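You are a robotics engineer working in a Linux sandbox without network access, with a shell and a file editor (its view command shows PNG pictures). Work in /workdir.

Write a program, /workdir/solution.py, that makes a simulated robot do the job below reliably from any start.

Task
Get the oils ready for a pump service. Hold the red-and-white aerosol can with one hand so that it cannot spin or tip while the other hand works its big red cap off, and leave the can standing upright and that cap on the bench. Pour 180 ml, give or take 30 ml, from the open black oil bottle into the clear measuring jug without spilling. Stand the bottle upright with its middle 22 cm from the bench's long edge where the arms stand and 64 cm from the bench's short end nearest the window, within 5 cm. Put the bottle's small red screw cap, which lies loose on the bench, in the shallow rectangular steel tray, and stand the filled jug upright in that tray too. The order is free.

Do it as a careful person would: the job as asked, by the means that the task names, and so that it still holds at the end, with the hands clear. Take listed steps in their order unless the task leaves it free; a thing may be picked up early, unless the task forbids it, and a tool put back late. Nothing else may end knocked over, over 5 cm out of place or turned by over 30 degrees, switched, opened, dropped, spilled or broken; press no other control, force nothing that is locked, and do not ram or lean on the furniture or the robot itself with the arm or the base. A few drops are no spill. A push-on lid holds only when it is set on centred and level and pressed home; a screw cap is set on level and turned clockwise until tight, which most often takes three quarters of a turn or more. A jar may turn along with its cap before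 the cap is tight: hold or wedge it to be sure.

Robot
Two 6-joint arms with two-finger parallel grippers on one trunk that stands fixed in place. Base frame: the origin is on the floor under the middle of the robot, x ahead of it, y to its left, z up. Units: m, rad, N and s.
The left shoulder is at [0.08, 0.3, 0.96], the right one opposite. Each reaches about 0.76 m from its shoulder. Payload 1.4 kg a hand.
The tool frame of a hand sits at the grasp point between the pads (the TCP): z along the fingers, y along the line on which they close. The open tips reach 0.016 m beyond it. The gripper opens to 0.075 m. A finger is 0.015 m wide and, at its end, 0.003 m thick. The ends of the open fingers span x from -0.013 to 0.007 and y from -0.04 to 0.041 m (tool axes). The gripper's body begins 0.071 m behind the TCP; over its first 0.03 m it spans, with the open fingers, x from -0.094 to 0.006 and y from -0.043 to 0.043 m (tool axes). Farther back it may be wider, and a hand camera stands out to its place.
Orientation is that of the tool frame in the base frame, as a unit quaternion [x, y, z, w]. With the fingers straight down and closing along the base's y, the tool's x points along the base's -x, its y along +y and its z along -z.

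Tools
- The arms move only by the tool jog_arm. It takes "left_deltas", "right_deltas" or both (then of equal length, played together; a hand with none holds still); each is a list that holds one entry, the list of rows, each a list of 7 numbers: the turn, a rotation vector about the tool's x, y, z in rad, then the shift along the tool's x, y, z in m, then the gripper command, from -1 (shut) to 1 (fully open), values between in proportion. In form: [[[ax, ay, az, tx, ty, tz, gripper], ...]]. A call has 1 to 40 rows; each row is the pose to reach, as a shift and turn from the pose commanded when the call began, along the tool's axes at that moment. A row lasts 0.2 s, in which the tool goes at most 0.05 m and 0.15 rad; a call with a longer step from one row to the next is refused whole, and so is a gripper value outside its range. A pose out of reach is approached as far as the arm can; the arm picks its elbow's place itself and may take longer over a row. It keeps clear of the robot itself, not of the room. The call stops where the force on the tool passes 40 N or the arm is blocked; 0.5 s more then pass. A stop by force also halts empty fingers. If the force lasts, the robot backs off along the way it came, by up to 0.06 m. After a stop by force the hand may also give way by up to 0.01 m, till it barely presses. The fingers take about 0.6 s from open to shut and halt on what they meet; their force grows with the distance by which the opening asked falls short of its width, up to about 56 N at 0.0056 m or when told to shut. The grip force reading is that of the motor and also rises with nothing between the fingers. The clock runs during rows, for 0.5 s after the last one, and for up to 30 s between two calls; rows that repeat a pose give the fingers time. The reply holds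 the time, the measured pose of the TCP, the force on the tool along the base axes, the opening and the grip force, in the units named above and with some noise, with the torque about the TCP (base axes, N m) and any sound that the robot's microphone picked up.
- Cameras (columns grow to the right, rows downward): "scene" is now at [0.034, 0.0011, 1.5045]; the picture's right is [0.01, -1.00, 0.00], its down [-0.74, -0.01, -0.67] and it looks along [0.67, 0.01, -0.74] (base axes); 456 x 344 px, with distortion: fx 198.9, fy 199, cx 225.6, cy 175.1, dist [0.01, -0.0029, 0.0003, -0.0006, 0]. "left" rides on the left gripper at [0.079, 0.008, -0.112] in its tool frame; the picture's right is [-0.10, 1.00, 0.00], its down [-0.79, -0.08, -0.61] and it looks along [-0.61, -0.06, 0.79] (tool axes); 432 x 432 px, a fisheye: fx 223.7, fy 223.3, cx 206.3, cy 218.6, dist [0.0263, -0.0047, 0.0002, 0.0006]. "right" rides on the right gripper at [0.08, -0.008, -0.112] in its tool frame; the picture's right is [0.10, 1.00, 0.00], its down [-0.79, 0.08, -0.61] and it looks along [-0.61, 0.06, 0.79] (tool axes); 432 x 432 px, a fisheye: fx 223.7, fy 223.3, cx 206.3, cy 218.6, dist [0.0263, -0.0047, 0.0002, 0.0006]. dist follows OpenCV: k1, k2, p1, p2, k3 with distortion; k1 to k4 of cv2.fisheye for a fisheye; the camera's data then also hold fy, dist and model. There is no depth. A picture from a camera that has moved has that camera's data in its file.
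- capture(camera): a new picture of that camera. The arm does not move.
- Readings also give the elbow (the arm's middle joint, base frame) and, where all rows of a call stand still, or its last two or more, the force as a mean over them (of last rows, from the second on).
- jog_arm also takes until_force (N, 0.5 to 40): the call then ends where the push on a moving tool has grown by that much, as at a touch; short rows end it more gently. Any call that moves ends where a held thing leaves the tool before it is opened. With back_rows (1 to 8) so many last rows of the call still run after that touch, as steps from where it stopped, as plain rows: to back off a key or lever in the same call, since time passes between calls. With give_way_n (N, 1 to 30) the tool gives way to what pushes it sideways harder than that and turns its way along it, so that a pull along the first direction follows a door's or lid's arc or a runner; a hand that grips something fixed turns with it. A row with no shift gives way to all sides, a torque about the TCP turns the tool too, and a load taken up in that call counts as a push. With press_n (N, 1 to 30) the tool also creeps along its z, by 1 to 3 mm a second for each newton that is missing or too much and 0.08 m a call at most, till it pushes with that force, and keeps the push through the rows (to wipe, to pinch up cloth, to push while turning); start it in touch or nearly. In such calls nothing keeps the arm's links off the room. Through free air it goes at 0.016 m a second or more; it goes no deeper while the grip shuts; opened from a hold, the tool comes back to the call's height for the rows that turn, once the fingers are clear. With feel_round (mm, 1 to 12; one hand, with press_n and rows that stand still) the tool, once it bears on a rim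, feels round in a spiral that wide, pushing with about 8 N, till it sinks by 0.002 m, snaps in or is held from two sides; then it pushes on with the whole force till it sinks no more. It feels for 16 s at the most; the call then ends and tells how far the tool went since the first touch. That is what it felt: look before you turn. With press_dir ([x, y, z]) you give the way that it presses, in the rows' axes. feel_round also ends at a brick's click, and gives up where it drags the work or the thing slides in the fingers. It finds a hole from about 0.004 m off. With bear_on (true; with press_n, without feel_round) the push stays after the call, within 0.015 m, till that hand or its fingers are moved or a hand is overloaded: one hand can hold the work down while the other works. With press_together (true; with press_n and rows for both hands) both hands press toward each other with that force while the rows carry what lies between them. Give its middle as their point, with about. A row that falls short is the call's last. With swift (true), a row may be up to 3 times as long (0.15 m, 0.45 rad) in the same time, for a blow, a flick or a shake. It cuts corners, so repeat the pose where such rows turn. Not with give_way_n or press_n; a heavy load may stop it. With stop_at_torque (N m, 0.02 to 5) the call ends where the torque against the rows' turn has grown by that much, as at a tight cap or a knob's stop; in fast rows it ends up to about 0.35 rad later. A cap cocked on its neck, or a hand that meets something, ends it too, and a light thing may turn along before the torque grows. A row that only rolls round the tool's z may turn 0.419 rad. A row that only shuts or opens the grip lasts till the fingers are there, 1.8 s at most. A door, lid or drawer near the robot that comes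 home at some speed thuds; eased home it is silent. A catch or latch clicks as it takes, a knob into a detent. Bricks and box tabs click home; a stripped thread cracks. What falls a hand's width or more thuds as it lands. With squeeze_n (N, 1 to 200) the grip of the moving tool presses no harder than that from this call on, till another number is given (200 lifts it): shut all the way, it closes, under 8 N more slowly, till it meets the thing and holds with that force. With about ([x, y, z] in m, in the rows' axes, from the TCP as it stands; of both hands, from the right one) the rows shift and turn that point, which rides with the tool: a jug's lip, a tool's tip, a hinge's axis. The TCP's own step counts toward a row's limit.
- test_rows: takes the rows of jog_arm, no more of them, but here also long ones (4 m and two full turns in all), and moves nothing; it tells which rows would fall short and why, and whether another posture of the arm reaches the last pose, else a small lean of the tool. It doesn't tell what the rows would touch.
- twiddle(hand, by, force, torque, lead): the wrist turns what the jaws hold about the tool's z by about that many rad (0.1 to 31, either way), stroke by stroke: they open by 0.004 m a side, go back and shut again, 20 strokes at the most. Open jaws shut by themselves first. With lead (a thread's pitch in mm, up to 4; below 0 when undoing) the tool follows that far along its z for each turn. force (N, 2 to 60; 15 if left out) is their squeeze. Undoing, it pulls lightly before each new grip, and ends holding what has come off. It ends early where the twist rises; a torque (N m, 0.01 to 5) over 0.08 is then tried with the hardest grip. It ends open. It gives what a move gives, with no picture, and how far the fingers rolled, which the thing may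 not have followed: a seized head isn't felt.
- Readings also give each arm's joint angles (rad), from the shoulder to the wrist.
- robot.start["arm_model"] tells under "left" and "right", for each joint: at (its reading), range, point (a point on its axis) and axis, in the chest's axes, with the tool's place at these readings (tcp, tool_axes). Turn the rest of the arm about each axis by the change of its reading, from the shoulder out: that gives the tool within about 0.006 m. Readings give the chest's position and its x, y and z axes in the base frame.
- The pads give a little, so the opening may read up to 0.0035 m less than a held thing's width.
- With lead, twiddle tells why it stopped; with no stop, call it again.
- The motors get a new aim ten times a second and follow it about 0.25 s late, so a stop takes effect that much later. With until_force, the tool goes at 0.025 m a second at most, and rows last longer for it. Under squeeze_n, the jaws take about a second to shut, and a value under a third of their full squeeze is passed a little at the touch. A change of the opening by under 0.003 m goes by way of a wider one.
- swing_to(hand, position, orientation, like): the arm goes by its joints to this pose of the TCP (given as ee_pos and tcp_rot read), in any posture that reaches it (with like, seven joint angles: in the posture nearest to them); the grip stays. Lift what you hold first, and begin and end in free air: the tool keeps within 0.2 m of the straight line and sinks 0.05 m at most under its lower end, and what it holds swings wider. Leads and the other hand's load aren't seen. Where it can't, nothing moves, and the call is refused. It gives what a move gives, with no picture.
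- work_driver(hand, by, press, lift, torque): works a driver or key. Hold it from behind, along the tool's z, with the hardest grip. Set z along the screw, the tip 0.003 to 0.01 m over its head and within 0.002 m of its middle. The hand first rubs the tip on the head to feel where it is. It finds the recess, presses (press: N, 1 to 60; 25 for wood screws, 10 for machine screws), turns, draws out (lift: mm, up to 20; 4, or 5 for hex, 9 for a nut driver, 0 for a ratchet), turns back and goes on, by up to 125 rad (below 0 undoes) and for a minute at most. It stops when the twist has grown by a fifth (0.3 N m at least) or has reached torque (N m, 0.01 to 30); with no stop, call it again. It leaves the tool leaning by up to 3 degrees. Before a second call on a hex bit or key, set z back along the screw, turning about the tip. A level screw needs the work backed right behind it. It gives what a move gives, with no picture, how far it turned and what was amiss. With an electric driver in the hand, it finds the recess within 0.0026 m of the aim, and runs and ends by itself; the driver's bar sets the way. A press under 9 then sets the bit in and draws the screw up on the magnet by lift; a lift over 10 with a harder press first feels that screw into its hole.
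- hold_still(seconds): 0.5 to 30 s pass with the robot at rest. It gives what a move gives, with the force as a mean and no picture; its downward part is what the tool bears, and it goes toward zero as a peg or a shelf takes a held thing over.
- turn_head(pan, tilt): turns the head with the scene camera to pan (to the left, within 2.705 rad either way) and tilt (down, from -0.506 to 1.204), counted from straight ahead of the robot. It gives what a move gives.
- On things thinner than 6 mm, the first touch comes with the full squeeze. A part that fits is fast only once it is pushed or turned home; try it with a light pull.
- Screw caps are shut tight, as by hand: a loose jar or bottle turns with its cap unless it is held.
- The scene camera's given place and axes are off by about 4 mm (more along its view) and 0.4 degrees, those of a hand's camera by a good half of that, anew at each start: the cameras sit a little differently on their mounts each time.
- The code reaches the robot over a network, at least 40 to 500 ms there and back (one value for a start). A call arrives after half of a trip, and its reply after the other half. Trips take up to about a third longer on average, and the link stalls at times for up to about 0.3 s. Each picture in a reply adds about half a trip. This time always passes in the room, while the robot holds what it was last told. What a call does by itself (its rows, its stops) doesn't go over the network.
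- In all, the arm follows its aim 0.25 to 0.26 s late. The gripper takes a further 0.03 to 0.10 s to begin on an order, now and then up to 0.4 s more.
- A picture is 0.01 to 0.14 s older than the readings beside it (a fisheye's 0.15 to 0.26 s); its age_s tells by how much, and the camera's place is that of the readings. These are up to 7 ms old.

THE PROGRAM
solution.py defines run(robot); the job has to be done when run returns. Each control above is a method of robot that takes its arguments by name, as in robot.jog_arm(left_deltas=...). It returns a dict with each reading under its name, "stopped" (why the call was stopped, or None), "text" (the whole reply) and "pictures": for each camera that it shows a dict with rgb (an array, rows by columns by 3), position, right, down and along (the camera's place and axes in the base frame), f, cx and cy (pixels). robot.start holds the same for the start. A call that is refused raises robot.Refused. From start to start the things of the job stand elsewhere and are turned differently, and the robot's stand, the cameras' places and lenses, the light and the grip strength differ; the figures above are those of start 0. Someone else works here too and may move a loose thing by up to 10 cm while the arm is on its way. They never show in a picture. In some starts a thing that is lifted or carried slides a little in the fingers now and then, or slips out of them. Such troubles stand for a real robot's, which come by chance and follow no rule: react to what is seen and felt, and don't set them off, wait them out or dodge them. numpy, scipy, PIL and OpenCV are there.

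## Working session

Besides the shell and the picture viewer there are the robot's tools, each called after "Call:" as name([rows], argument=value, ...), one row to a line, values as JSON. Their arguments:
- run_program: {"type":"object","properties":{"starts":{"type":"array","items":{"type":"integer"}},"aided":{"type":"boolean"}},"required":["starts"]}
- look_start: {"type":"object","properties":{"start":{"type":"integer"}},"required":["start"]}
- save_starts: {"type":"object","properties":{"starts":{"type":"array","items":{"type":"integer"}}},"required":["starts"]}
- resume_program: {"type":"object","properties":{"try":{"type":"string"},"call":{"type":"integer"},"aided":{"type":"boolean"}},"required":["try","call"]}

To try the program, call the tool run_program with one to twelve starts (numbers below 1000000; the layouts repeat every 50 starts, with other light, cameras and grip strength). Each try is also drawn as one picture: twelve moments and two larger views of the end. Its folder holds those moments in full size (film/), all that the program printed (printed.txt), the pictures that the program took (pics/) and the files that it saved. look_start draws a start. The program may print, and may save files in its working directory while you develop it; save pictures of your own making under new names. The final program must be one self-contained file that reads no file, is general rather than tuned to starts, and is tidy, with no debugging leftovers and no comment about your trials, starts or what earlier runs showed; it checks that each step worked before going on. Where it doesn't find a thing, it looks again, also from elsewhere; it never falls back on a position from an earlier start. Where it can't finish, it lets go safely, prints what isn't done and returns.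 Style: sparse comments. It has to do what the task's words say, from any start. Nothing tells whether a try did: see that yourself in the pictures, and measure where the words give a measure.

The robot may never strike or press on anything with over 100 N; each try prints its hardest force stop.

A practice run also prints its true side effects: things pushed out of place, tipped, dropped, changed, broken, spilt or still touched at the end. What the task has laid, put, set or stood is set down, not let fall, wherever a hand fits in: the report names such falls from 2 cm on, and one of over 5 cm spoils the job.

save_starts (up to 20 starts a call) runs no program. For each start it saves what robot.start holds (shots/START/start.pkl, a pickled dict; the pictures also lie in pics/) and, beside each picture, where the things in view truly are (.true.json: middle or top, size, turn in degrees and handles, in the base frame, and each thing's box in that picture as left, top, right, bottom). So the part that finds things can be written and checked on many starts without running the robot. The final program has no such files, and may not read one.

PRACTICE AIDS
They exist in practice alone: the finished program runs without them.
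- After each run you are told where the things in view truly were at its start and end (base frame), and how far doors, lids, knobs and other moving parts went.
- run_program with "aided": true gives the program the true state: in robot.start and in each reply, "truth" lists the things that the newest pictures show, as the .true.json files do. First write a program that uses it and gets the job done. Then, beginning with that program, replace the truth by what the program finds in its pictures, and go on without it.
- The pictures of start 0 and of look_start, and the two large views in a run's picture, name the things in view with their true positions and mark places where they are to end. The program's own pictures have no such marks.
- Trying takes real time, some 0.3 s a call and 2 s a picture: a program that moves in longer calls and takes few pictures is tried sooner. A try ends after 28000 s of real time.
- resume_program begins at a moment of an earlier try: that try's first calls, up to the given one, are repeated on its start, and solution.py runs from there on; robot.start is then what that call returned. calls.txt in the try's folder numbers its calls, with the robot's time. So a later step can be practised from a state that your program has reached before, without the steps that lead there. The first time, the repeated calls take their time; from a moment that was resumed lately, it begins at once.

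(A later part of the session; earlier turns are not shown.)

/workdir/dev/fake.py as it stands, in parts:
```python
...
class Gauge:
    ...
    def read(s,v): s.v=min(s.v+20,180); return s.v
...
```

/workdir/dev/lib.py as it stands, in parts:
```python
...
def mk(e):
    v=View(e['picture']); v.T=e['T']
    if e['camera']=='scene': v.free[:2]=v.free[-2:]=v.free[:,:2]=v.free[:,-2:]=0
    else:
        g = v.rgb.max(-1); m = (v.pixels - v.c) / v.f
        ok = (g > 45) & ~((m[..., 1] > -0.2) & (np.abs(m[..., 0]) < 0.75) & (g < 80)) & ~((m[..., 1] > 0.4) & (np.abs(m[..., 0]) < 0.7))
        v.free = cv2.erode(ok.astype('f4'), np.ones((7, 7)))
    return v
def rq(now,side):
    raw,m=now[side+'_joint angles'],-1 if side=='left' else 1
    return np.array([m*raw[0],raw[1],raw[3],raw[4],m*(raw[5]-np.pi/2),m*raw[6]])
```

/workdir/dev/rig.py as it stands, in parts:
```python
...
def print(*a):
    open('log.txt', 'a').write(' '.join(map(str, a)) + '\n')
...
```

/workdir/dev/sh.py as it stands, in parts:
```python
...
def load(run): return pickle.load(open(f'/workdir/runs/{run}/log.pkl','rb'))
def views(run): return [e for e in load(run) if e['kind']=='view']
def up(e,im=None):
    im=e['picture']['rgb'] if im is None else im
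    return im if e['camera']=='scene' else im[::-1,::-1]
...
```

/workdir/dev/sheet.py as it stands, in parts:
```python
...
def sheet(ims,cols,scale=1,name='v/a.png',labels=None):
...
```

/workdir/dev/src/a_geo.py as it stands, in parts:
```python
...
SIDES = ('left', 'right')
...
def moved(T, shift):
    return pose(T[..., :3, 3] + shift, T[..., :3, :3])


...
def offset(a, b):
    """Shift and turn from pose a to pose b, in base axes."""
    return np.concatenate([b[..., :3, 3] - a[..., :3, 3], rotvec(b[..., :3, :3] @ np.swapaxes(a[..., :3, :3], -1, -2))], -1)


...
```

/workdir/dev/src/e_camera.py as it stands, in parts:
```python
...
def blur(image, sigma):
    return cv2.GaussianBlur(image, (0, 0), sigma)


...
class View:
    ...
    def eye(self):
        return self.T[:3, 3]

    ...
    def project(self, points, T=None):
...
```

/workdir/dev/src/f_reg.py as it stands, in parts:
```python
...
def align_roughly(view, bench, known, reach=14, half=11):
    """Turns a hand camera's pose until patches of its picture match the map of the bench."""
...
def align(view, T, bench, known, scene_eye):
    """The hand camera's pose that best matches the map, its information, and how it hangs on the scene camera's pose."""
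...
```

```bash
cd /workdir && cat dev/src/k_stub.py dev/src/z_debug.py dev/lib.py dev/sh.py dev/t18.py dev/lay.py
```

```text
    # truth stubs
    def snap(self, arm, tag=''):
        camera = 'scene' if arm is None else arm.side
        reply = self.robot.capture(camera=camera)
        view = View(reply['pictures'][camera])
        view.T = self.calibration.scene_camera(view.read) if arm is None else self.calibration.hand_camera(camera, arm.q, view.read)
        if arm is None:
            view.free[:2] = view.free[-2:] = view.free[:, :2] = view.free[:, -2:] = 0
        else:
            g = view.rgb.max(-1); m = (view.pixels - view.c) / view.f
            ok = (g > 45) & ~((m[..., 1] > -0.2) & (np.abs(m[..., 0]) < 0.75) & (g < 80)) & ~((m[..., 1] > 0.4) & (np.abs(m[..., 0]) < 0.7))
            view.free = cv2.erode(ok.astype('f4'), np.ones((7, 7)))
        note_view(self, camera, tag, reply, view)
        return view

    def truth(self):
        big = False
        for name, t in TRUTH.items():
            if name in ('edge', 'end') or any(a.held is self.things.get(name, 0) for a in self.arms.values()): continue
            if name == 'big cap' and name not in self.things: continue
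            yaw = t[3] if name in ('bottle', 'jug', 'tray') else 0.
            at = np.r_[t[:2], BENCH_Z + (t[2] > .7935) * .002 * (name == 'small cap')]
            if name not in self.things: self.things[name] = Thing(name, at, yaw)
            old = self.things[name]
            big |= apart(old.at, at) > 0.015
            old.at, old.yaw = at, yaw
        return big

    def register(self, arm, view):
        scene = self.scene
        scene.T = self.calibration.scene_camera(scene.read)
        uv = scene.project(PLANE)
        bench = sample(log_grey(scene.rgb), uv, cv2.INTER_CUBIC)
        known = (PLANE[..., 0] > self.edge + 0.005) & (PLANE[..., 1] > self.end + 0.01) & (PLANE[..., 0] < self.edge + 0.9) & scene.inside(PLANE)
        start = view.T if self.calibration.count(arm.side) > 1 else align_roughly(view, bench, known)
        found = align(view, start, bench, known, scene.eye)
        if found is None:
            note('register failed')
            return
        note('register', arm.side, offset(view.T, found[0]) * [1, 1, 1, .0573, .0573, .0573])
        before = self.calibration.offsets(arm.side).copy()
        self.calibration.add(arm.side, arm.q, view.read, found[0], found[1], found[2] @ np.kron(np.eye(2), scene.T[:3, :3]))
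        arm.aim = fk(arm.side, ik(arm.side, arm.aim) + self.calibration.offsets(arm.side) - before)
        view.T = self.calibration.hand_camera(arm.side, arm.q, view.read)
        LOG[-1]['T'] = view.T

    def review(self, arm):
        view = self.snap(arm, 'review')
        if arm.held is None: self.register(arm, view)
        self.snap(None, 'review')
        return self.truth()

    def confirm(self, arm, name):
        self.snap(arm, 'confirm ' + name)
        return not self.truth()

    def spot_cap(self, arm, can):
        self.snap(arm, 'spot cap')
        t = TRUTH['big cap']
        note('cap seen', t[:3] - apply(can, 0.153 * UP[None])[0])
        return moved(can, t[:3] - apply(can, 0.153 * UP[None])[0])

    def untidy(self, spots):
        return 0

    def prepare(self):
        for arm in self.arms.values():
            self.rise(arm)
        self.now = self.robot.turn_head(pan=-0.5, tilt=0.95)
        self.snap(None, 'right end')
        self.now = self.robot.turn_head(pan=0, tilt=1.0)
        for _ in range(3): self.scene = self.snap(None, 'survey')
        self.edge, self.end = TRUTH['edge'], TRUTH['end']
        self.goal = np.array([self.edge + 0.22, self.end + 0.64, BENCH_Z])
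        self.truth()
        at = np.array([thing.at for thing in self.things.values()])
        self.clutter = [Thing('clutter', np.array([at[:, 0].max() + 0.17, 0, BENCH_Z])), Thing('clutter', np.array([0, at[:, 1].max() + 0.2, BENCH_Z]), np.pi / 2)]
        for arm in self.arms.values():
            m = 1 if arm.side == 'left' else -1
            for p, azimuth, dip, roll in (((0.38, 0.3, 1.08), 0, 1.3, 0), ((0.45, 0.2, 1.12), -0.3, 0.9, 0.8), ((0.45, 0.25, 1.12), 0.2, 0.9, -0.8), ((0.5, 0.15, 1.12), -0.6, 0.8, 0)):
                self.travel(arm, pose(np.multiply(p, [1, m, 1]), aimed(m * azimuth, dip, m * roll)))
                self.register(arm, self.snap(arm, 'calibrate'))
            self.park(arm)

    def work(self):
        self.prepare()
        for step in (self.uncap, self.fill_jug, self.stow_cap, self.stow_jug):
            note('==', step.__name__)
            step(0.008)
            self.snap(None, 'after'); self.truth()


CAMERA_ON_HAND = np.array([0.08, 0., -0.112])


def run(robot):
    Job(robot).work()


import pickle, traceback, time
LOG, TRUTH, JOB = [], {}, []


def show(a):
    if isinstance(a, (tuple, list)): return '(' + ' '.join(map(show, a)) + ')'
    if isinstance(a, np.ndarray): return '[' + ' '.join('%.1f' % (1000 * v) for v in a.ravel()) + ']'
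    return '%.4g' % a if isinstance(a, float) else str(a)


def note(*a):
    open('log.txt', 'a').write(' '.join(map(show, a)) + '\n')


def note_move(arm, part):
    now, s = arm.job.now, arm.side
    e = offset(arm.pose, arm.aim) * [1, 1, 1, .0573, .0573, .0573]
    who = [f.name for f in traceback.extract_stack()[-6:-2]]
    LOG.append(dict(kind='move', side=s, commands=ik(s, part), q=ik(s, arm.read), load=arm.load, held=arm.held and arm.held.kind, hold=arm.hold, clock=now['clock'], who=who, opening=arm.opening, force=now[s + '_force'], torque=now[s + '_wrist_torque']))
    note('  ', s[0], who[-2] + '.' + who[-1], now['clock'], arm.pose[:3, 3], 'e', e, 'F', now[s + '_force'], 'w', arm.width, now['stopped'] or '', now.get('heard') or '')
    if now['stopped']: note(now['text'][:600])


def note_view(job, camera, tag, reply, view):
    seen = {}
    for t in reply.get('truth', []):
        if t['name'].startswith('front'): TRUTH['edge'], TRUTH['end'] = t['top'][0] - .125, t['top'][1] - .73
        if 'centre' not in t or 'size' not in t: continue
        k = {'motor oil bottle': 'bottle', 'measuring jug': 'jug', 'penetrating oil can': 'can', 'steel parts tray': 'tray'}.get(t['name'])
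        if t['name'] == 'lid': k = 'big cap' if t['size'][0] > .05 else 'small cap'
        if k is None: continue
        yaw = np.radians(t['yaw'])
        seen[k] = TRUTH[k] = np.r_[np.array(t['centre']) - (k == 'jug') * .012 * heading(yaw), yaw, t.get('tilt', 0)]
    LOG.append(dict(kind='view', camera=camera, tag=tag, picture=reply['pictures'][camera], T=view.T, truth=dict(TRUTH), seen=seen, clock=job.now['clock'], now={k: v for k, v in job.now.items() if k not in ('pictures', 'text', 'truth')},
                    x=job.calibration.x.copy(), things={k: (t.kind, t.at.copy(), t.yaw) for k, t in job.things.items()},
                    arms={s: dict(q=ik(s, a.pose), held=a.held and a.held.kind, hold=a.hold, width=a.width) for s, a in job.arms.items()}))
    held = [(a.held.kind, seen[k][:3] - apply(a.pose @ a.hold, {'can': .081, 'big cap': .023, 'small cap': .011, 'bottle': .111, 'jug': .072}[k] * UP[None])[0], 'tilt', seen[k][4]) for a in job.arms.values() for k in seen if a.held is not None and a.held is job.things.get(k)]
    note('view', sum(e['kind'] == 'view' for e in LOG) - 1, camera, tag, *held)


plain_run = run


def run(robot):
    try:
        plain_run(robot)
    except Exception:
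        note(traceback.format_exc())
    note('cpu', time.process_time())
    pickle.dump(LOG, open('log.pkl', 'wb'))
import sys,glob,time; sys.path.insert(0,'/workdir/dev')
from sh import *
for f in sorted(glob.glob('/workdir/dev/src/[a-i]_*.py')): exec(compile(open(f).read(),f,'exec'))
np.set_printoptions(precision=1,suppress=True,linewidth=200)
def note(*a): pass
def mk(e):
    v=View(e['picture']); v.T=e['T']
    if e['camera']=='scene': v.free[:2]=v.free[-2:]=v.free[:,:2]=v.free[:,-2:]=0
    else:
        g = v.rgb.max(-1); m = (v.pixels - v.c) / v.f
        ok = (g > 45) & ~((m[..., 1] > -0.2) & (np.abs(m[..., 0]) < 0.75) & (g < 80)) & ~((m[..., 1] > 0.4) & (np.abs(m[..., 0]) < 0.7))
        v.free = cv2.erode(ok.astype('f4'), np.ones((7, 7)))
    return v
def rq(now,side):
    raw,m=now[side+'_joint angles'],-1 if side=='left' else 1
    return np.array([m*raw[0],raw[1],raw[3],raw[4],m*(raw[5]-np.pi/2),m*raw[6]])
import sys,pickle,cv2,numpy as np
sys.path.insert(0,'/workdir/dev')
from sheet import sheet
def load(run): return pickle.load(open(f'/workdir/runs/{run}/log.pkl','rb'))
def views(run): return [e for e in load(run) if e['kind']=='view']
def up(e,im=None):
    im=e['picture']['rgb'] if im is None else im
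    return im if e['camera']=='scene' else im[::-1,::-1]
if __name__=='__main__':
    V=views(sys.argv[1]); idx=eval(sys.argv[4]) if len(sys.argv)>4 else range(len(V))
    sheet([up(V[i]) for i in idx],int(sys.argv[2]),float(sys.argv[3]),labels=[f"{i%len(V)} {V[i]['tag']}" for i in idx])
exec(open('/workdir/dev/lib.py').read())
run=sys.argv[1]; L=load(run); V=[e for e in L if e['kind']=='view']
cal=Calibration(); cal.x=V[-1]['x']; print('cal',np.degrees(cal.x[:6]),cal.x[6:9]*1e3,np.degrees(cal.x[12:18]),cal.x[18:21]*1e3,cal.x[24:27]*1e3,np.degrees(cal.x[27:]))
sc=mk(V[3]); sc.T=cal.scene_camera(sc.read); tr=V[3]['truth']
bench=sample(log_grey(np.mean([V[i]['picture']['rgb'] for i in (1,2,3)],0).astype('f4')),sc.project(PLANE),cv2.INTER_CUBIC)
known=(PLANE[...,0]>tr['edge']+.005)&(PLANE[...,1]>tr['end']+.01)&(PLANE[...,0]<tr['edge']+.9)&sc.inside(PLANE)
play={s:np.zeros(6) for s in SIDES}; last={}; n=-1; out=[]
for e in L:
    if e['kind']=='move':
        s=e['side']
        for q in list(e['commands']):
            if s in last: play[s]=np.clip(play[s]+q-last[s],-.03,.03)
            last[s]=q
        continue
    n+=1; s=e['camera']
    if s=='scene' or e['tag']=='pour': continue
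    v=mk(e); q=rq(e['now'],s); v.T=cal.hand_camera(s,q,v.read)
    if v.eye[2]<.86: continue
    f=align(v,align_roughly(v,bench,known),bench,known,sc.eye) or align(v,v.T,bench,known,sc.eye)
    if f is None: print(n,s,e['tag'],'fail'); continue
    d=offset(v.T,f[0]); places,axes,_=chain(s,q+cal.offsets(s))
    J=np.vstack([np.cross(axes,v.eye-places).T,axes.T])
    out.append((n,s,q,v.read,f,play[s].copy()))
    print(f'{n:2d}',s[0],f"{e['tag'][:12]:12s}",'d',d*[1e3,1e3,1e3,57.3,57.3,57.3],'dq',np.degrees(np.linalg.solve(J,d)),'dir',np.rint(play[s]/.003).astype(int),'q',np.degrees(q).round())
pickle.dump(out,open(f'/tmp/reg_{run}.pkl','wb'))
import json,numpy as np
def things(n):
    T=[]
    for c in ('scene','left','right'):
        T+=json.load(open(f'/workdir/shots/{n}/pics/000_{c}.true.json'))['things']
    return T
def parse(T):
    L={}
    for t in T:
        k=t['name']
        if k.startswith('front'): L['edge']=t['top'][0]-.125; L['end']=t['top'][1]-.73
        if 'centre' not in t or 'size' not in t: continue
        k={'motor oil bottle':'bottle','measuring jug':'jug','penetrating oil can':'can','steel parts tray':'tray','stripped engine':'engine','24 mm spanner':'spanner'}.get(k,k)
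        if k=='lid': k='big' if t['size'][0]>.05 else 'small'
        c=np.array(t['centre']); y=np.radians(t['yaw'])
        if k=='jug': c=c-.012*np.array([np.cos(y),np.sin(y),0])
        L[k]=np.r_[c[:2],y]; L[k+'_z']=c[2]; L[k+'_tilt']=t.get('tilt',0)
    return L
if __name__=='__main__':
    import cv2
    W=np.full((5*330,8*240,3),255,'u1')
    for n in range(40):
        L=parse(things(n))
        print(n,'edge %.2f'%L['edge'],*[f"{k[:3]} {L[k][0]:.2f} {L[k][1]:.2f} {np.degrees(L[k][2]):4.0f} |" for k in ('can','bottle','jug','small','tray') if k in L])
    print(set(t['name'] for n in range(40) for t in things(n)))
    print([t for t in things(0) if 'engine' in t['name']][0])
```

```bash
cd /workdir && cat dev/sheet.py && cat dev/t19.py && ls runs && ls runs/010_start0 && python dev/sh.py 010_start0 6 0.62 "range(0,36)" && cat shots/0/pics/000_scene.true.json | head -c 5000
```

```text
import sys,pickle,cv2,numpy as np
def pics(run):
    L=pickle.load(open(f'runs/{run}/log.pkl','rb')); out=[]
    last=None
    for d in L:
        if 'left_ee_pos' in d: last=d
        for c,p in d['pictures'].items(): out.append((d['tag'],c,p,last,d))
    return out
def sheet(ims,cols,scale=1,name='v/a.png',labels=None):
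    ims=[cv2.resize(np.ascontiguousarray(m),None,fx=scale,fy=scale,interpolation=cv2.INTER_CUBIC if scale>1 else cv2.INTER_AREA) for m in ims]
    ims=[m if m.ndim==3 else cv2.cvtColor(m,cv2.COLOR_GRAY2RGB) for m in ims]
    h=max(m.shape[0] for m in ims); w=max(m.shape[1] for m in ims)
    W=np.zeros((h*-(-len(ims)//cols),w*cols,3),'u1')
    for i,m in enumerate(ims):
        if labels: cv2.putText(m,str(labels[i]),(3,14),0,0.5,(255,255,0),1)
        W[h*(i//cols):h*(i//cols)+m.shape[0],w*(i%cols):w*(i%cols)+m.shape[1]]=m
    cv2.imwrite(name,W[...,::-1])
if __name__=='__main__':
    P=pics(sys.argv[1]); cols=int(sys.argv[2]); sc=float(sys.argv[3])
    idx=eval(sys.argv[4]) if len(sys.argv)>4 else range(len(P))
    sheet([P[i][2]['rgb'] if P[i][1]=='scene' else P[i][2]['rgb'][::-1,::-1] for i in idx],cols,sc,labels=[f'{i%len(P)} {P[i][0]}' for i in idx])
exec(open('/workdir/dev/lib.py').read())
from lay import parse,things
# bench-frame map: world shifted so that edge=.34,end=-.82
S=[]
for n in range(40):
    st=pickle.load(open(f'shots/{n}/start.pkl','rb')); L=parse(things(n)); v=View(st['pictures']['scene'])
    v.T=moved(v.T,[.34-L['edge'],-.82-L['end'],0]); v.free[:3]=v.free[-3:]=v.free[:,:3]=v.free[:,-3:]=0
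    v.free*=cv2.erode((v.rgb.max(-1)>55).astype('f4'),np.ones((3,3)))
    for side in SIDES:
        C,r=arm_balls(side,rq(st,side),hand_balls(.075)); C=C+[.34-L['edge'],-.82-L['end'],0]
        for c,rr in zip(C,r): cv2.circle(v.free,tuple(np.int32(v.project(c))),int(v.f[0]*(rr+.03)/((c-v.eye)@v.T[:3,2])),0,-1)
    v.T0=v.T; S.append(v)
known=(PLANE[...,0]>.345)&(PLANE[...,1]>-.81)&(PLANE[...,0]<1.19)
def ortho(v): return sample(log_grey(v.rgb),v.project(PLANE),cv2.INTER_CUBIC),v.inside(PLANE)
for it in range(3):
    O=[]
    for v in S:
        a,ok=ortho(v); O.append(np.where(ok,a-masked_blur(a,ok.astype('f4'),25),np.nan))
    M=np.nan_to_num(np.nanmedian(O,0)).astype('f4'); kn=known&(np.isfinite(O).sum(0)>8)
    if it==2: break
    D=[]
    for v in S:
        v.T=v.T0; f=align(v,v.T,M,kn,v.eye); D.append(offset(v.T0,f[0]) if f else np.full(6,np.nan))
    D=np.array(D); print(np.nanmean(D,0)*[1e3,1e3,1e3,57.3,57.3,57.3],np.nanstd(D,0)*[1e3,1e3,1e3,573,573,573],np.isnan(D[:,0]).sum())
    for v,d in zip(S,D): v.T=nudged(v.T0,np.nan_to_num(d-np.nanmean(D,0)))
pickle.dump((M,kn),open('dev/truemap.pkl','wb'))
cv2.imwrite('v/a.png',cv2.resize(np.clip(M*200+128,0,255)[::-1,::-1],None,fx=1.6,fy=1.6))
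003_start31
004_start0
005_start0
005_start19
005_start2
005_start33
006_start0
007_start0
008_start0
009_start0
010_start0
010_start1
calls.txt
film
film.png
log.pkl
log.txt
pics
printed.txt
solution.py
{"time_s": 0.0, "things": [{"name": "penetrating oil can", "centre": [0.531, -0.37, 0.861], "size": [0.066, 0.066, 0.162], "yaw": 138.0, "tilt": 0, "foot_top_z": [0.78, 0.941], "box": [304, 183, 330, 211]}, {"name": "motor oil bottle", "centre": [0.481, -0.17, 0.891], "size": [0.117, 0.058, 0.223], "yaw": 24.0, "tilt": 0, "foot_top_z": [0.78, 1.003], "box": [256, 178, 287, 226]}, {"name": "measuring jug", "centre": [0.608, 0.08, 0.852], "size": [0.173, 0.12, 0.145], "yaw": 90.0, "tilt": 0, "foot_top_z": [0.78, 0.925], "handles": [[0.608, 0.16, 0.86]], "box": [187, 158, 229, 198]}, {"name": "front strip of the bench", "top": [0.515, -0.09, 0.78], "size": [1.0, 0.22], "yaw": -90.0}, {"name": "lid", "centre": [0.5, -0.03, 0.791], "size": [0.04, 0.04, 0.022], "yaw": -90.0, "tilt": 0, "foot_top_z": [0.78, 0.802], "box": [230, 204, 239, 214]}, {"name": "steel parts tray", "centre": [0.517, 0.316, 0.791], "size": [0.19, 0.136, 0.022], "yaw": -131.0, "tilt": 0, "foot_top_z": [0.78, 0.802], "box": [133, 189, 180, 229]}, {"name": "steel parts tray", "top": [0.517, 0.316, 0.782], "size": [0.178, 0.124], "yaw": -131.0}, {"name": "lid", "centre": [0.531, -0.37, 0.933], "size": [0.066, 0.066, 0.046], "yaw": 138.0, "tilt": 0, "foot_top_z": [0.91, 0.956], "box": [314, 172, 336, 192]}, {"name": "short T-spanner", "centre": [0.744, 0.46, 0.786], "size": [0.153, 0.124, 0.017], "yaw": 18.0, "tilt": 2, "foot_top_z": [0.775, 0.797]}, {"name": "clutch rotor", "centre": [0.625, 0.625, 0.84], "moves": "turns", "axis": [0.0, 0.0, -1.0], "pivot": [0.625, 0.625, 0.79], "now": -0.0, "shut_open": [0.0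, 360.0]}, {"name": "24 mm spanner", "centre": [0.68, -0.422, 0.787], "size": [0.294, 0.055, 0.014], "yaw": -88.0, "tilt": 0, "foot_top_z": [0.78, 0.794], "box": [284, 173, 347, 182]}, {"name": "stripped engine", "centre": [0.651, 0.647, 0.844], "size": [0.214, 0.219, 0.128], "yaw": -90.0, "tilt": 0, "foot_top_z": [0.78, 0.908], "box": [67, 147, 108, 194]}, {"name": "primer bulb", "centre": [0.595, 0.688, 0.873], "moves": "slides", "axis": [0.68, 0.53, -0.5], "now": -0.0, "shut_open": [0.0, 0.006]}]}
```

View /workdir/v/a.png

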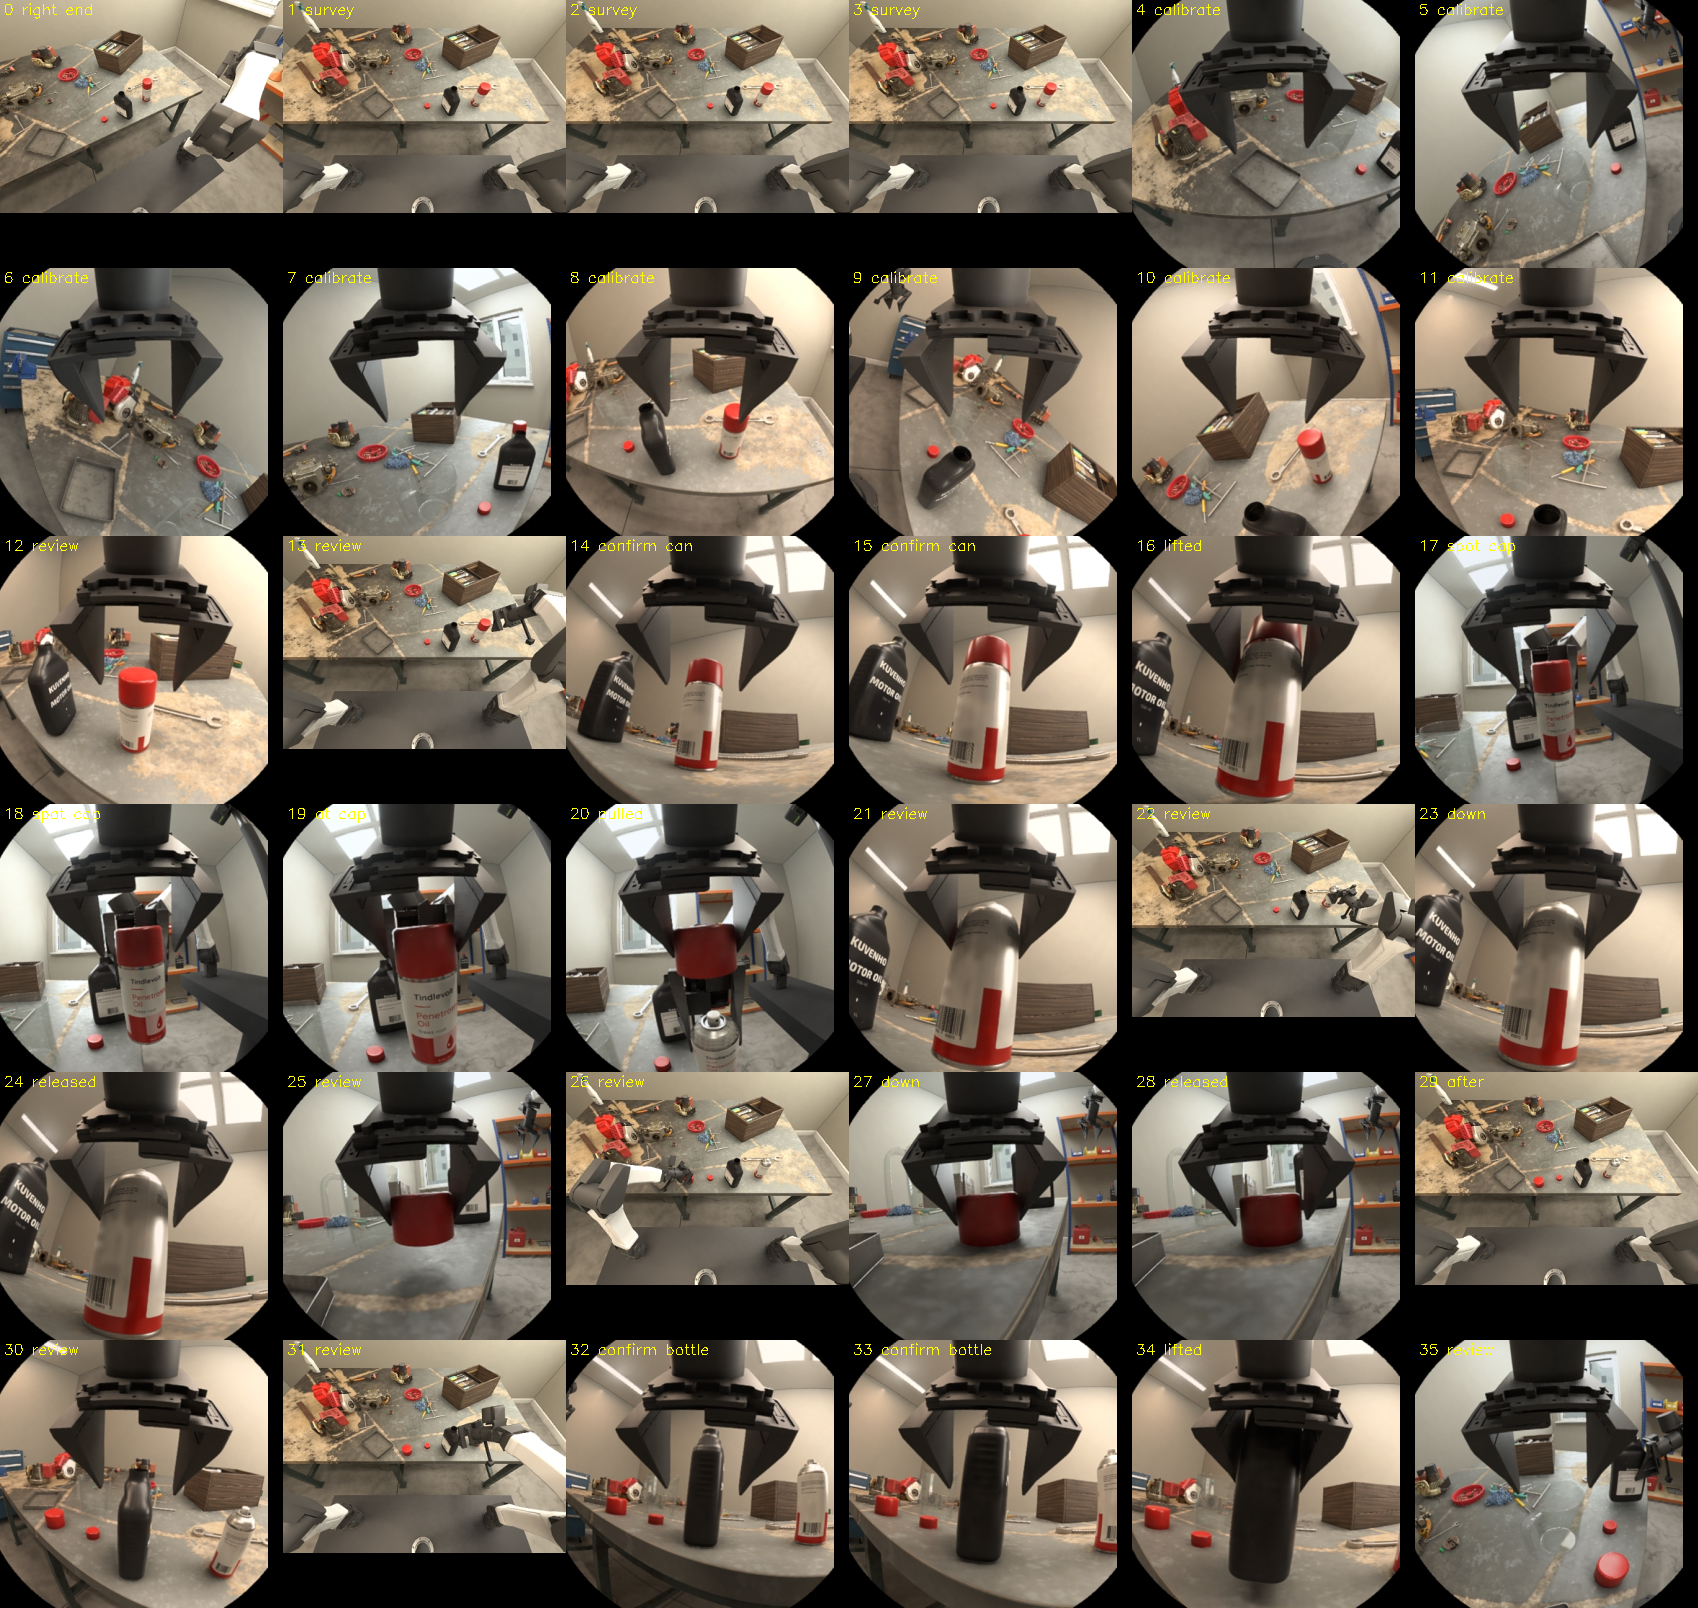

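```bash
cd /workdir && python -c "
import sys; sys.path.insert(0,'dev')
from sh import *
V=views('010_start0'); print(len(V),[ (i,e['tag']) for i,e in enumerate(V) if i>35])
idx=[i for i,e in enumerate(V) if i>35 and (e['tag']!='pour' or i%4==0)]
sheet([up(V[i]) for i in idx],6,0.62,labels=[f\"{i} {V[i]['tag']}\" for i in idx])
"
```

```text
80 [(36, 'review'), (37, 'confirm jug'), (38, 'empty'), (39, 'pour'), (40, 'pour'), (41, 'pour'), (42, 'pour'), (43, 'pour'), (44, 'pour'), (45, 'pour'), (46, 'pour'), (47, 'pour'), (48, 'pour'), (49, 'pour'), (50, 'pour'), (51, 'pour'), (52, 'pour'), (53, 'pour'), (54, 'full'), (55, 'review'), (56, 'review'), (57, 'down'), (58, 'released'), (59, 'after'), (60, 'review'), (61, 'review'), (62, 'confirm small cap'), (63, 'confirm small cap'), (64, 'lifted'), (65, 'review'), (66, 'review'), (67, 'down'), (68, 'released'), (69, 'after'), (70, 'review'), (71, 'review'), (72, 'confirm jug'), (73, 'confirm jug'), (74, 'lifted'), (75, 'review'), (76, 'review'), (77, 'down'), (78, 'released'), (79, 'after')]
```

View /workdir/v/a.png

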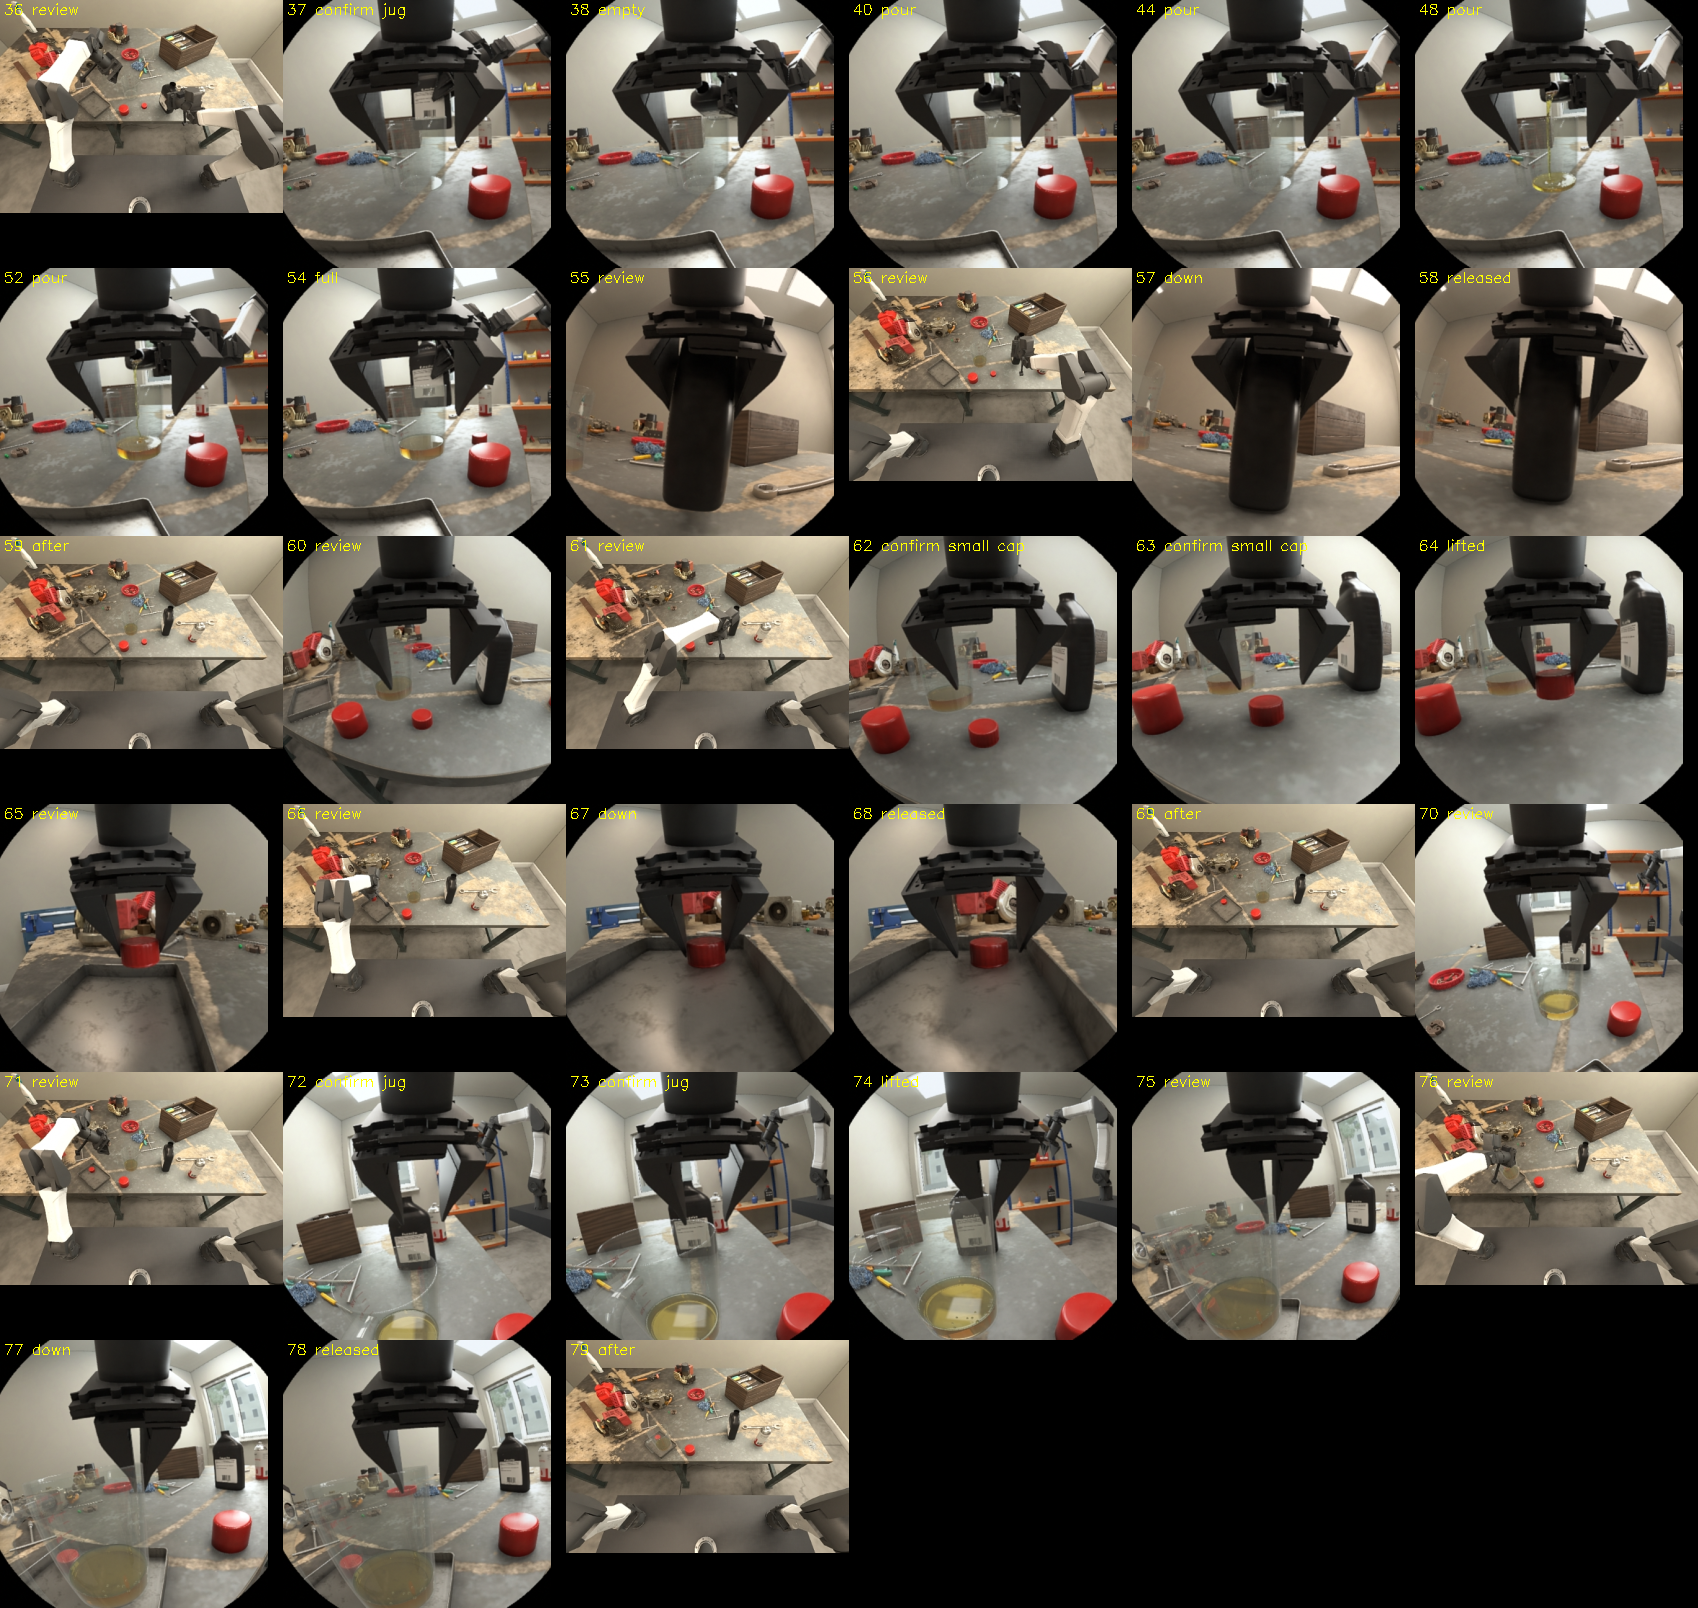

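```bash
cd /workdir && cat > dev/t20.py <<'E'
exec(open('/workdir/dev/lib.py').read())
M,kn=pickle.load(open('dev/truemap.pkl','rb'))
def truepose(e,start=None):
    tr=e['truth']; sh=np.array([.34-tr['edge'],-.82-tr['end'],0]); v=mk(e); v.T=moved(v.T if start is None else start,sh)
    f=align(v,v.T,M,kn,np.array([.034,0,1.5])+sh)
    if f is None and e['camera']!='scene': f=align(v,align_roughly(v,M,kn),M,kn,np.array([.034,0,1.5])+sh)
    return None if f is None else (moved(f[0],-sh),f[1])
if __name__=='__main__':
  for run in sys.argv[1:]:
    L=load(run); out=[]; n=-1; hist={s:[] for s in SIDES}
    for e in L:
        if e['kind']=='move': hist[e['side']]+=list(e['commands']); continue
        n+=1
        if e['tag']=='pour': continue
        s=e['camera']; f=truepose(e); v=mk(e)
        if f is None: print(n,s,e['tag'],'fail'); continue
        sd=np.sqrt(np.diag(np.linalg.inv(f[1]+np.eye(6))))*[1e3,1e3,1e3,57.3,57.3,57.3]
        print(n,s[0],f"{e['tag'][:10]:10s}",'read',offset(v.read,f[0])*[1e3,1e3,1e3,57.3,57.3,57.3],'cal',offset(v.T,f[0])*[1e3,1e3,1e3,57.3,57.3,57.3],'sd',sd)
        out.append(dict(n=n,side=s,tag=e['tag'],q=None if s=='scene' else rq(e['now'],s),read=v.read,T=f[0],info=f[1],hist=np.array(hist.get(s,[])),held=None if s=='scene' else e['arms'][s]['held']))
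    pickle.dump(out,open(f'runs/{run}/true.pkl','wb'))
E
time python dev/t20.py 010_start0
```

```text
0 s right end  read [ 2.4 -1.1  0.7  0.   0.  -0.1] cal [ 2.4 -1.1  0.7  0.   0.  -0.1] sd [1.7 3.2 2.9 0.1 0.2 0.1]
1 s survey     read [ 3.1 -1.7  2.4 -0.   0.1 -0. ] cal [ 3.1 -1.7  2.4 -0.   0.1 -0. ] sd [1.7 2.9 2.8 0.1 0.1 0.1]
2 s survey     read [ 3.1 -1.6  2.4 -0.   0.1 -0. ] cal [ 3.1 -1.6  2.4 -0.   0.1 -0. ] sd [1.7 2.9 2.8 0.1 0.1 0.1]
3 s survey     read [ 3.1 -1.5  2.4 -0.   0.1 -0. ] cal [ 3.1 -1.5  2.4 -0.   0.1 -0. ] sd [1.7 2.9 2.8 0.1 0.1 0.1]
4 l calibrate  read [ 5.5  0.2  4.3 -1.   3.2  1.9] cal [7.8 1.4 4.4 0.2 0.  0. ] sd [1.8 2.5 3.3 0.2 0.3 0.2]
5 l calibrate  read [ 2.8  4.5 -4.5 -0.1  3.6  1.3] cal [ 8.5  2.9  4.2  0.3 -0.1  0. ] sd [1.8 2.5 3.3 0.2 0.3 0.2]
6 l calibrate  read [ 6.6  1.  -0.6 -0.9  3.4  0.9] cal [ 8.4  1.6  3.8  0.3 -0.2 -0.3] sd [1.4 3.1 3.1 0.3 0.2 0.2]
7 l calibrate  read [ 1.8  3.  -1.7 -0.1  4.1  1.5] cal [ 8.8  0.7  5.2  0.4 -0.1  0.4] sd [1.6 2.4 2.9 0.2 0.2 0.2]
8 r calibrate  read [ 2.4 -2.6 -3.   1.3 -1.3 -1.1] cal [ 4.  -1.7 -2.2  0.3 -0.4 -0.3] sd [1.3 2.1 1.5 0.1 0.2 0.1]
9 r calibrate  read [ 2.4  1.9  0.8  1.4 -0.1 -0.5] cal [ 3.  -1.5  2.9 -0.1  0.1 -0.3] sd [1.6 2.3 1.7 0.2 0.2 0.2]
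10 r calibrate  read [ 0.5 -4.6  0.3  1.3 -1.  -0.1] cal [ 1.4 -4.3 -0.9  0.1 -0.3 -0.1] sd [1.3 2.  1.9 0.1 0.2 0.1]
11 r calibrate  read [ 3.  -0.7  3.2  1.4  0.1 -0.6] cal [ 3.3 -3.   2.2  0.1  0.1 -0.6] sd [1.6 2.4 1.5 0.2 0.2 0.2]
12 r review     read [ 3.7 -0.9 -1.2  1.3 -0.9 -0.9] cal [ 2.2 -3.5 -0.7  0.2 -0.3 -0.6] sd [1.  1.6 1.8 0.2 0.2 0.1]
13 s review     read [ 3.1 -1.5  2.5 -0.   0.1 -0. ] cal [ 2.4 -1.4  3.2  0.2 -0.1 -0.4] sd [1.7 3.  3.1 0.1 0.2 0.1]
14 r confirm ca read [ 2.6  1.9  5.6  0.8 -0.5 -0.1] cal [ 4.3 -0.9  3.1 -0.1 -0.3 -0.9] sd [ 9.6 20.4  6.5  2.1  2.1  6.5]
15 r confirm ca read [ 2.4  2.   5.9  1.2 -0.1  0.4] cal [ 4.3 -0.7  3.4  0.3  0.2 -0.5] sd [ 9.2 13.4  8.4  2.1  2.5  4.8]
16 right lifted fail
17 left spot cap fail
18 left spot cap fail
19 left at cap fail
20 left pulled fail
21 right review fail
22 s review     read [ 3.1 -1.7  2.7 -0.   0.1 -0. ] cal [ 2.4 -1.6  3.4  0.2 -0.1 -0.4] sd [1.7 3.  3.4 0.1 0.2 0.1]
23 right down fail
24 right released fail
25 left review fail
26 s review     read [ 3.1 -1.6  2.2 -0.   0.1 -0. ] cal [ 2.5 -1.5  2.9  0.2 -0.1 -0.4] sd [2.  3.3 3.1 0.1 0.2 0.1]
27 left down fail
28 left released fail
29 s after      read [ 3.1 -1.6  2.3 -0.   0.1 -0. ] cal [ 2.5 -1.5  3.   0.2 -0.1 -0.4] sd [1.8 3.2 2.8 0.1 0.1 0.1]
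30 r review     read [ 3.5 -0.   1.2  1.4 -0.4 -0.5] cal [ 2.3 -1.9  0.1  0.  -0.2 -0.6] sd [1.9 3.  2.7 0.2 0.3 0.3]
31 s review     read [ 3.1 -1.7  2.8  0.   0.1 -0. ] cal [ 2.8 -2.1  2.8  0.3 -0.1 -0.4] sd [1.9 3.5 4.  0.1 0.2 0.1]
32 right confirm bottle fail
33 r confirm bo read [ 3.3  0.9  3.1  1.1 -0.5 -0.2] cal [ 2.9 -0.7  1.1 -0.1 -0.3 -0.7] sd [6.6 8.4 5.7 1.1 1.2 2.2]
34 r lifted     read [ 3.1  0.5  2.6  1.  -0.   0.1] cal [ 2.7 -1.2  0.6 -0.2  0.2 -0.4] sd [3.2 5.9 2.8 0.5 0.6 1.1]
35 l review     read [ 2.9  6.9 -0.6 -0.2  4.   1.7] cal [11.1 -3.9  5.   0.2 -0.1 -0.5] sd [1.2 2.3 2.3 0.3 0.2 0.2]
36 s review     read [ 3.1 -1.3  2.1 -0.   0.1 -0.1] cal [ 4.  -2.   1.4  0.2 -0.2 -0.7] sd [2.1 4.1 3.9 0.2 0.2 0.1]
37 l confirm ju read [-0.4  2.6 -3.4 -0.7  4.6  0.8] cal [13.3 -7.1  4.   0.2  0.4 -0.9] sd [2.1 2.5 2.1 0.4 0.3 0.4]
38 l empty      read [-0.3  2.7 -3.3 -0.7  4.6  0.8] cal [13.3 -7.1  4.2  0.2  0.4 -0.9] sd [2.  2.5 2.  0.4 0.3 0.4]
54 l full       read [-0.4  2.8 -3.3 -0.7  4.6  0.8] cal [13.2 -6.9  4.1  0.2  0.4 -0.9] sd [2.1 2.6 2.1 0.4 0.3 0.4]
55 r review     read [ 4.8 -1.9  2.5  1.2 -0.2  0.5] cal [ 5.2 -5.7  0.4 -0.   0.2 -0.2] sd [1.3 2.2 1.5 0.2 0.3 0.4]
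56 s review     read [ 3.1 -1.5  2.7 -0.   0.1 -0.1] cal [ 3.9 -2.2  2.   0.3 -0.1 -0.7] sd [2.  3.4 3.7 0.1 0.2 0.1]
57 r down       read [ 5.1 -0.7  2.6  1.1 -0.9  0. ] cal [ 5.6 -4.4  0.5 -0.2 -0.5 -0.7] sd [2.4 5.1 2.8 0.5 1.  1.2]
58 r released   read [ 4.7 -0.6  2.4  1.1 -0.9 -0.1] cal [ 5.1 -4.4  0.3 -0.2 -0.5 -0.8] sd [2.5 5.3 2.9 0.5 1.  1.3]
59 s after      read [ 3.2 -1.6  2.4 -0.   0.1 -0. ] cal [ 4.1 -2.2  1.8  0.3 -0.1 -0.7] sd [1.8 3.1 2.8 0.1 0.1 0.1]
60 l review     read [10.6  8.9 -2.2  2.   2.6  1.5] cal [ 7.4 -2.5 -0.6  0.3 -0.3 -1.1] sd [1.2 1.8 1.8 0.2 0.3 0.2]
61 s review     read [ 3.3 -1.2  2.8 -0.   0.1 -0.1] cal [ 5.6 -0.5  0.3  0.2 -0.2 -1. ] sd [2.4 4.2 3.4 0.1 0.2 0.1]
62 l confirm sm read [ 7.7  8.7 -3.1  1.8  2.6  0.8] cal [ 6.3 -4.8  0.3  0.4 -0.4 -1.6] sd [1.4 1.9 2.3 0.2 0.4 0.4]
63 l confirm sm read [ 7.8 10.1 -2.5  1.7  2.6  0.9] cal [ 7.  -3.9  0.8  0.3 -0.3 -1.4] sd [2.2 3.1 3.1 0.6 0.6 0.9]
64 l lifted     read [ 6.5  9.9 -3.3  1.6  2.7  0.9] cal [ 5.7 -4.3  0.2  0.3 -0.3 -1.4] sd [2.5 4.1 3.3 1.  0.8 1.2]
65 l review     read [ 5.4  2.4  0.6 -1.6  2.7  0.5] cal [14.6 -7.   3.5 -0.6 -0.5 -1.8] sd [2.5 2.7 1.7 0.7 0.3 0.6]
66 s review     read [ 3.3 -1.9  2.6  0.   0.1 -0. ] cal [ 5.6 -1.2  0.2  0.2 -0.2 -0.9] sd [1.8 3.2 2.9 0.1 0.2 0.1]
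67 left down fail
68 left released fail
69 s after      read [ 3.2 -1.9  2.5  0.   0.1 -0. ] cal [ 5.5 -1.2  0.1  0.2 -0.2 -0.9] sd [1.8 3.2 2.8 0.1 0.2 0.1]
70 left review fail
71 s review     read [ 3.1 -1.9  2.2  0.   0.1 -0. ] cal [ 5.4 -1.2 -0.2  0.2 -0.3 -0.9] sd [2.  3.6 3.2 0.1 0.2 0.1]
72 left confirm jug fail
73 left confirm jug fail
74 left lifted fail
75 left review fail
76 s review     read [ 3.3 -2.   2.5  0.   0.1 -0. ] cal [ 5.6 -1.3  0.   0.2 -0.2 -0.9] sd [1.7 3.  2.8 0.1 0.1 0.1]
77 left down fail
78 left released fail
79 s after      read [ 3.4 -1.9  2.7  0.   0.1 -0. ] cal [ 5.7 -1.3  0.3  0.2 -0.2 -0.9] sd [1.7 3.  2.7 0.1 0.1 0.1]
real	1m3.048s
user	1m27.469s
sys	0m1.465s
```

```bash
cd /workdir && cat > dev/t21.py <<'E'
exec(open('/workdir/dev/lib.py').read())
def green(v):
    L=np.log(v.rgb+8); g=L[...,1]-(L[...,0]+L[...,2])/2; w=L[...,0]-L[...,2]; b=L.mean(-1)
    ok=(v.free>0)&(b>4)&(b<5.4)
    A=np.stack([np.ones_like(w),w,b,w*w],-1); use=ok
    for _ in range(3):
        c=np.linalg.lstsq(A[use],g[use],rcond=None)[0]; r=g-A@c; use=ok&(np.abs(r)<.03)
    return r
ims=[]
for run,idx in (('010_start0',[3,5,7,35,37,70]),('010_start1',[3,5,6,7,9,11])):
    V=views(run)
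    for i in idx:
        e=V[i]; v=mk(e); t=e['truth']['jug']; c=v.project(np.r_[t[:2],.85]); h=int(v.f[0]*.16/np.linalg.norm(np.r_[t[:2],.85]-v.eye))
        if e['tag']=='survey': v.rgb=np.mean([V[j]['picture']['rgb'] for j in (1,2,3)],0).astype('f4')
        g=np.clip(blur(green(v).astype('f4'),1)*3000+100,0,255).astype('u1')
        for im in (v.rgb.astype('u1'),g):
            m=cv2.resize(cv2.getRectSubPix(im,(2*h,2*h),tuple(c)),(280,280),interpolation=cv2.INTER_CUBIC); ims.append(up(e,m))
sheet(ims,6)
E
python dev/t21.py
```

```text
(no output)
```

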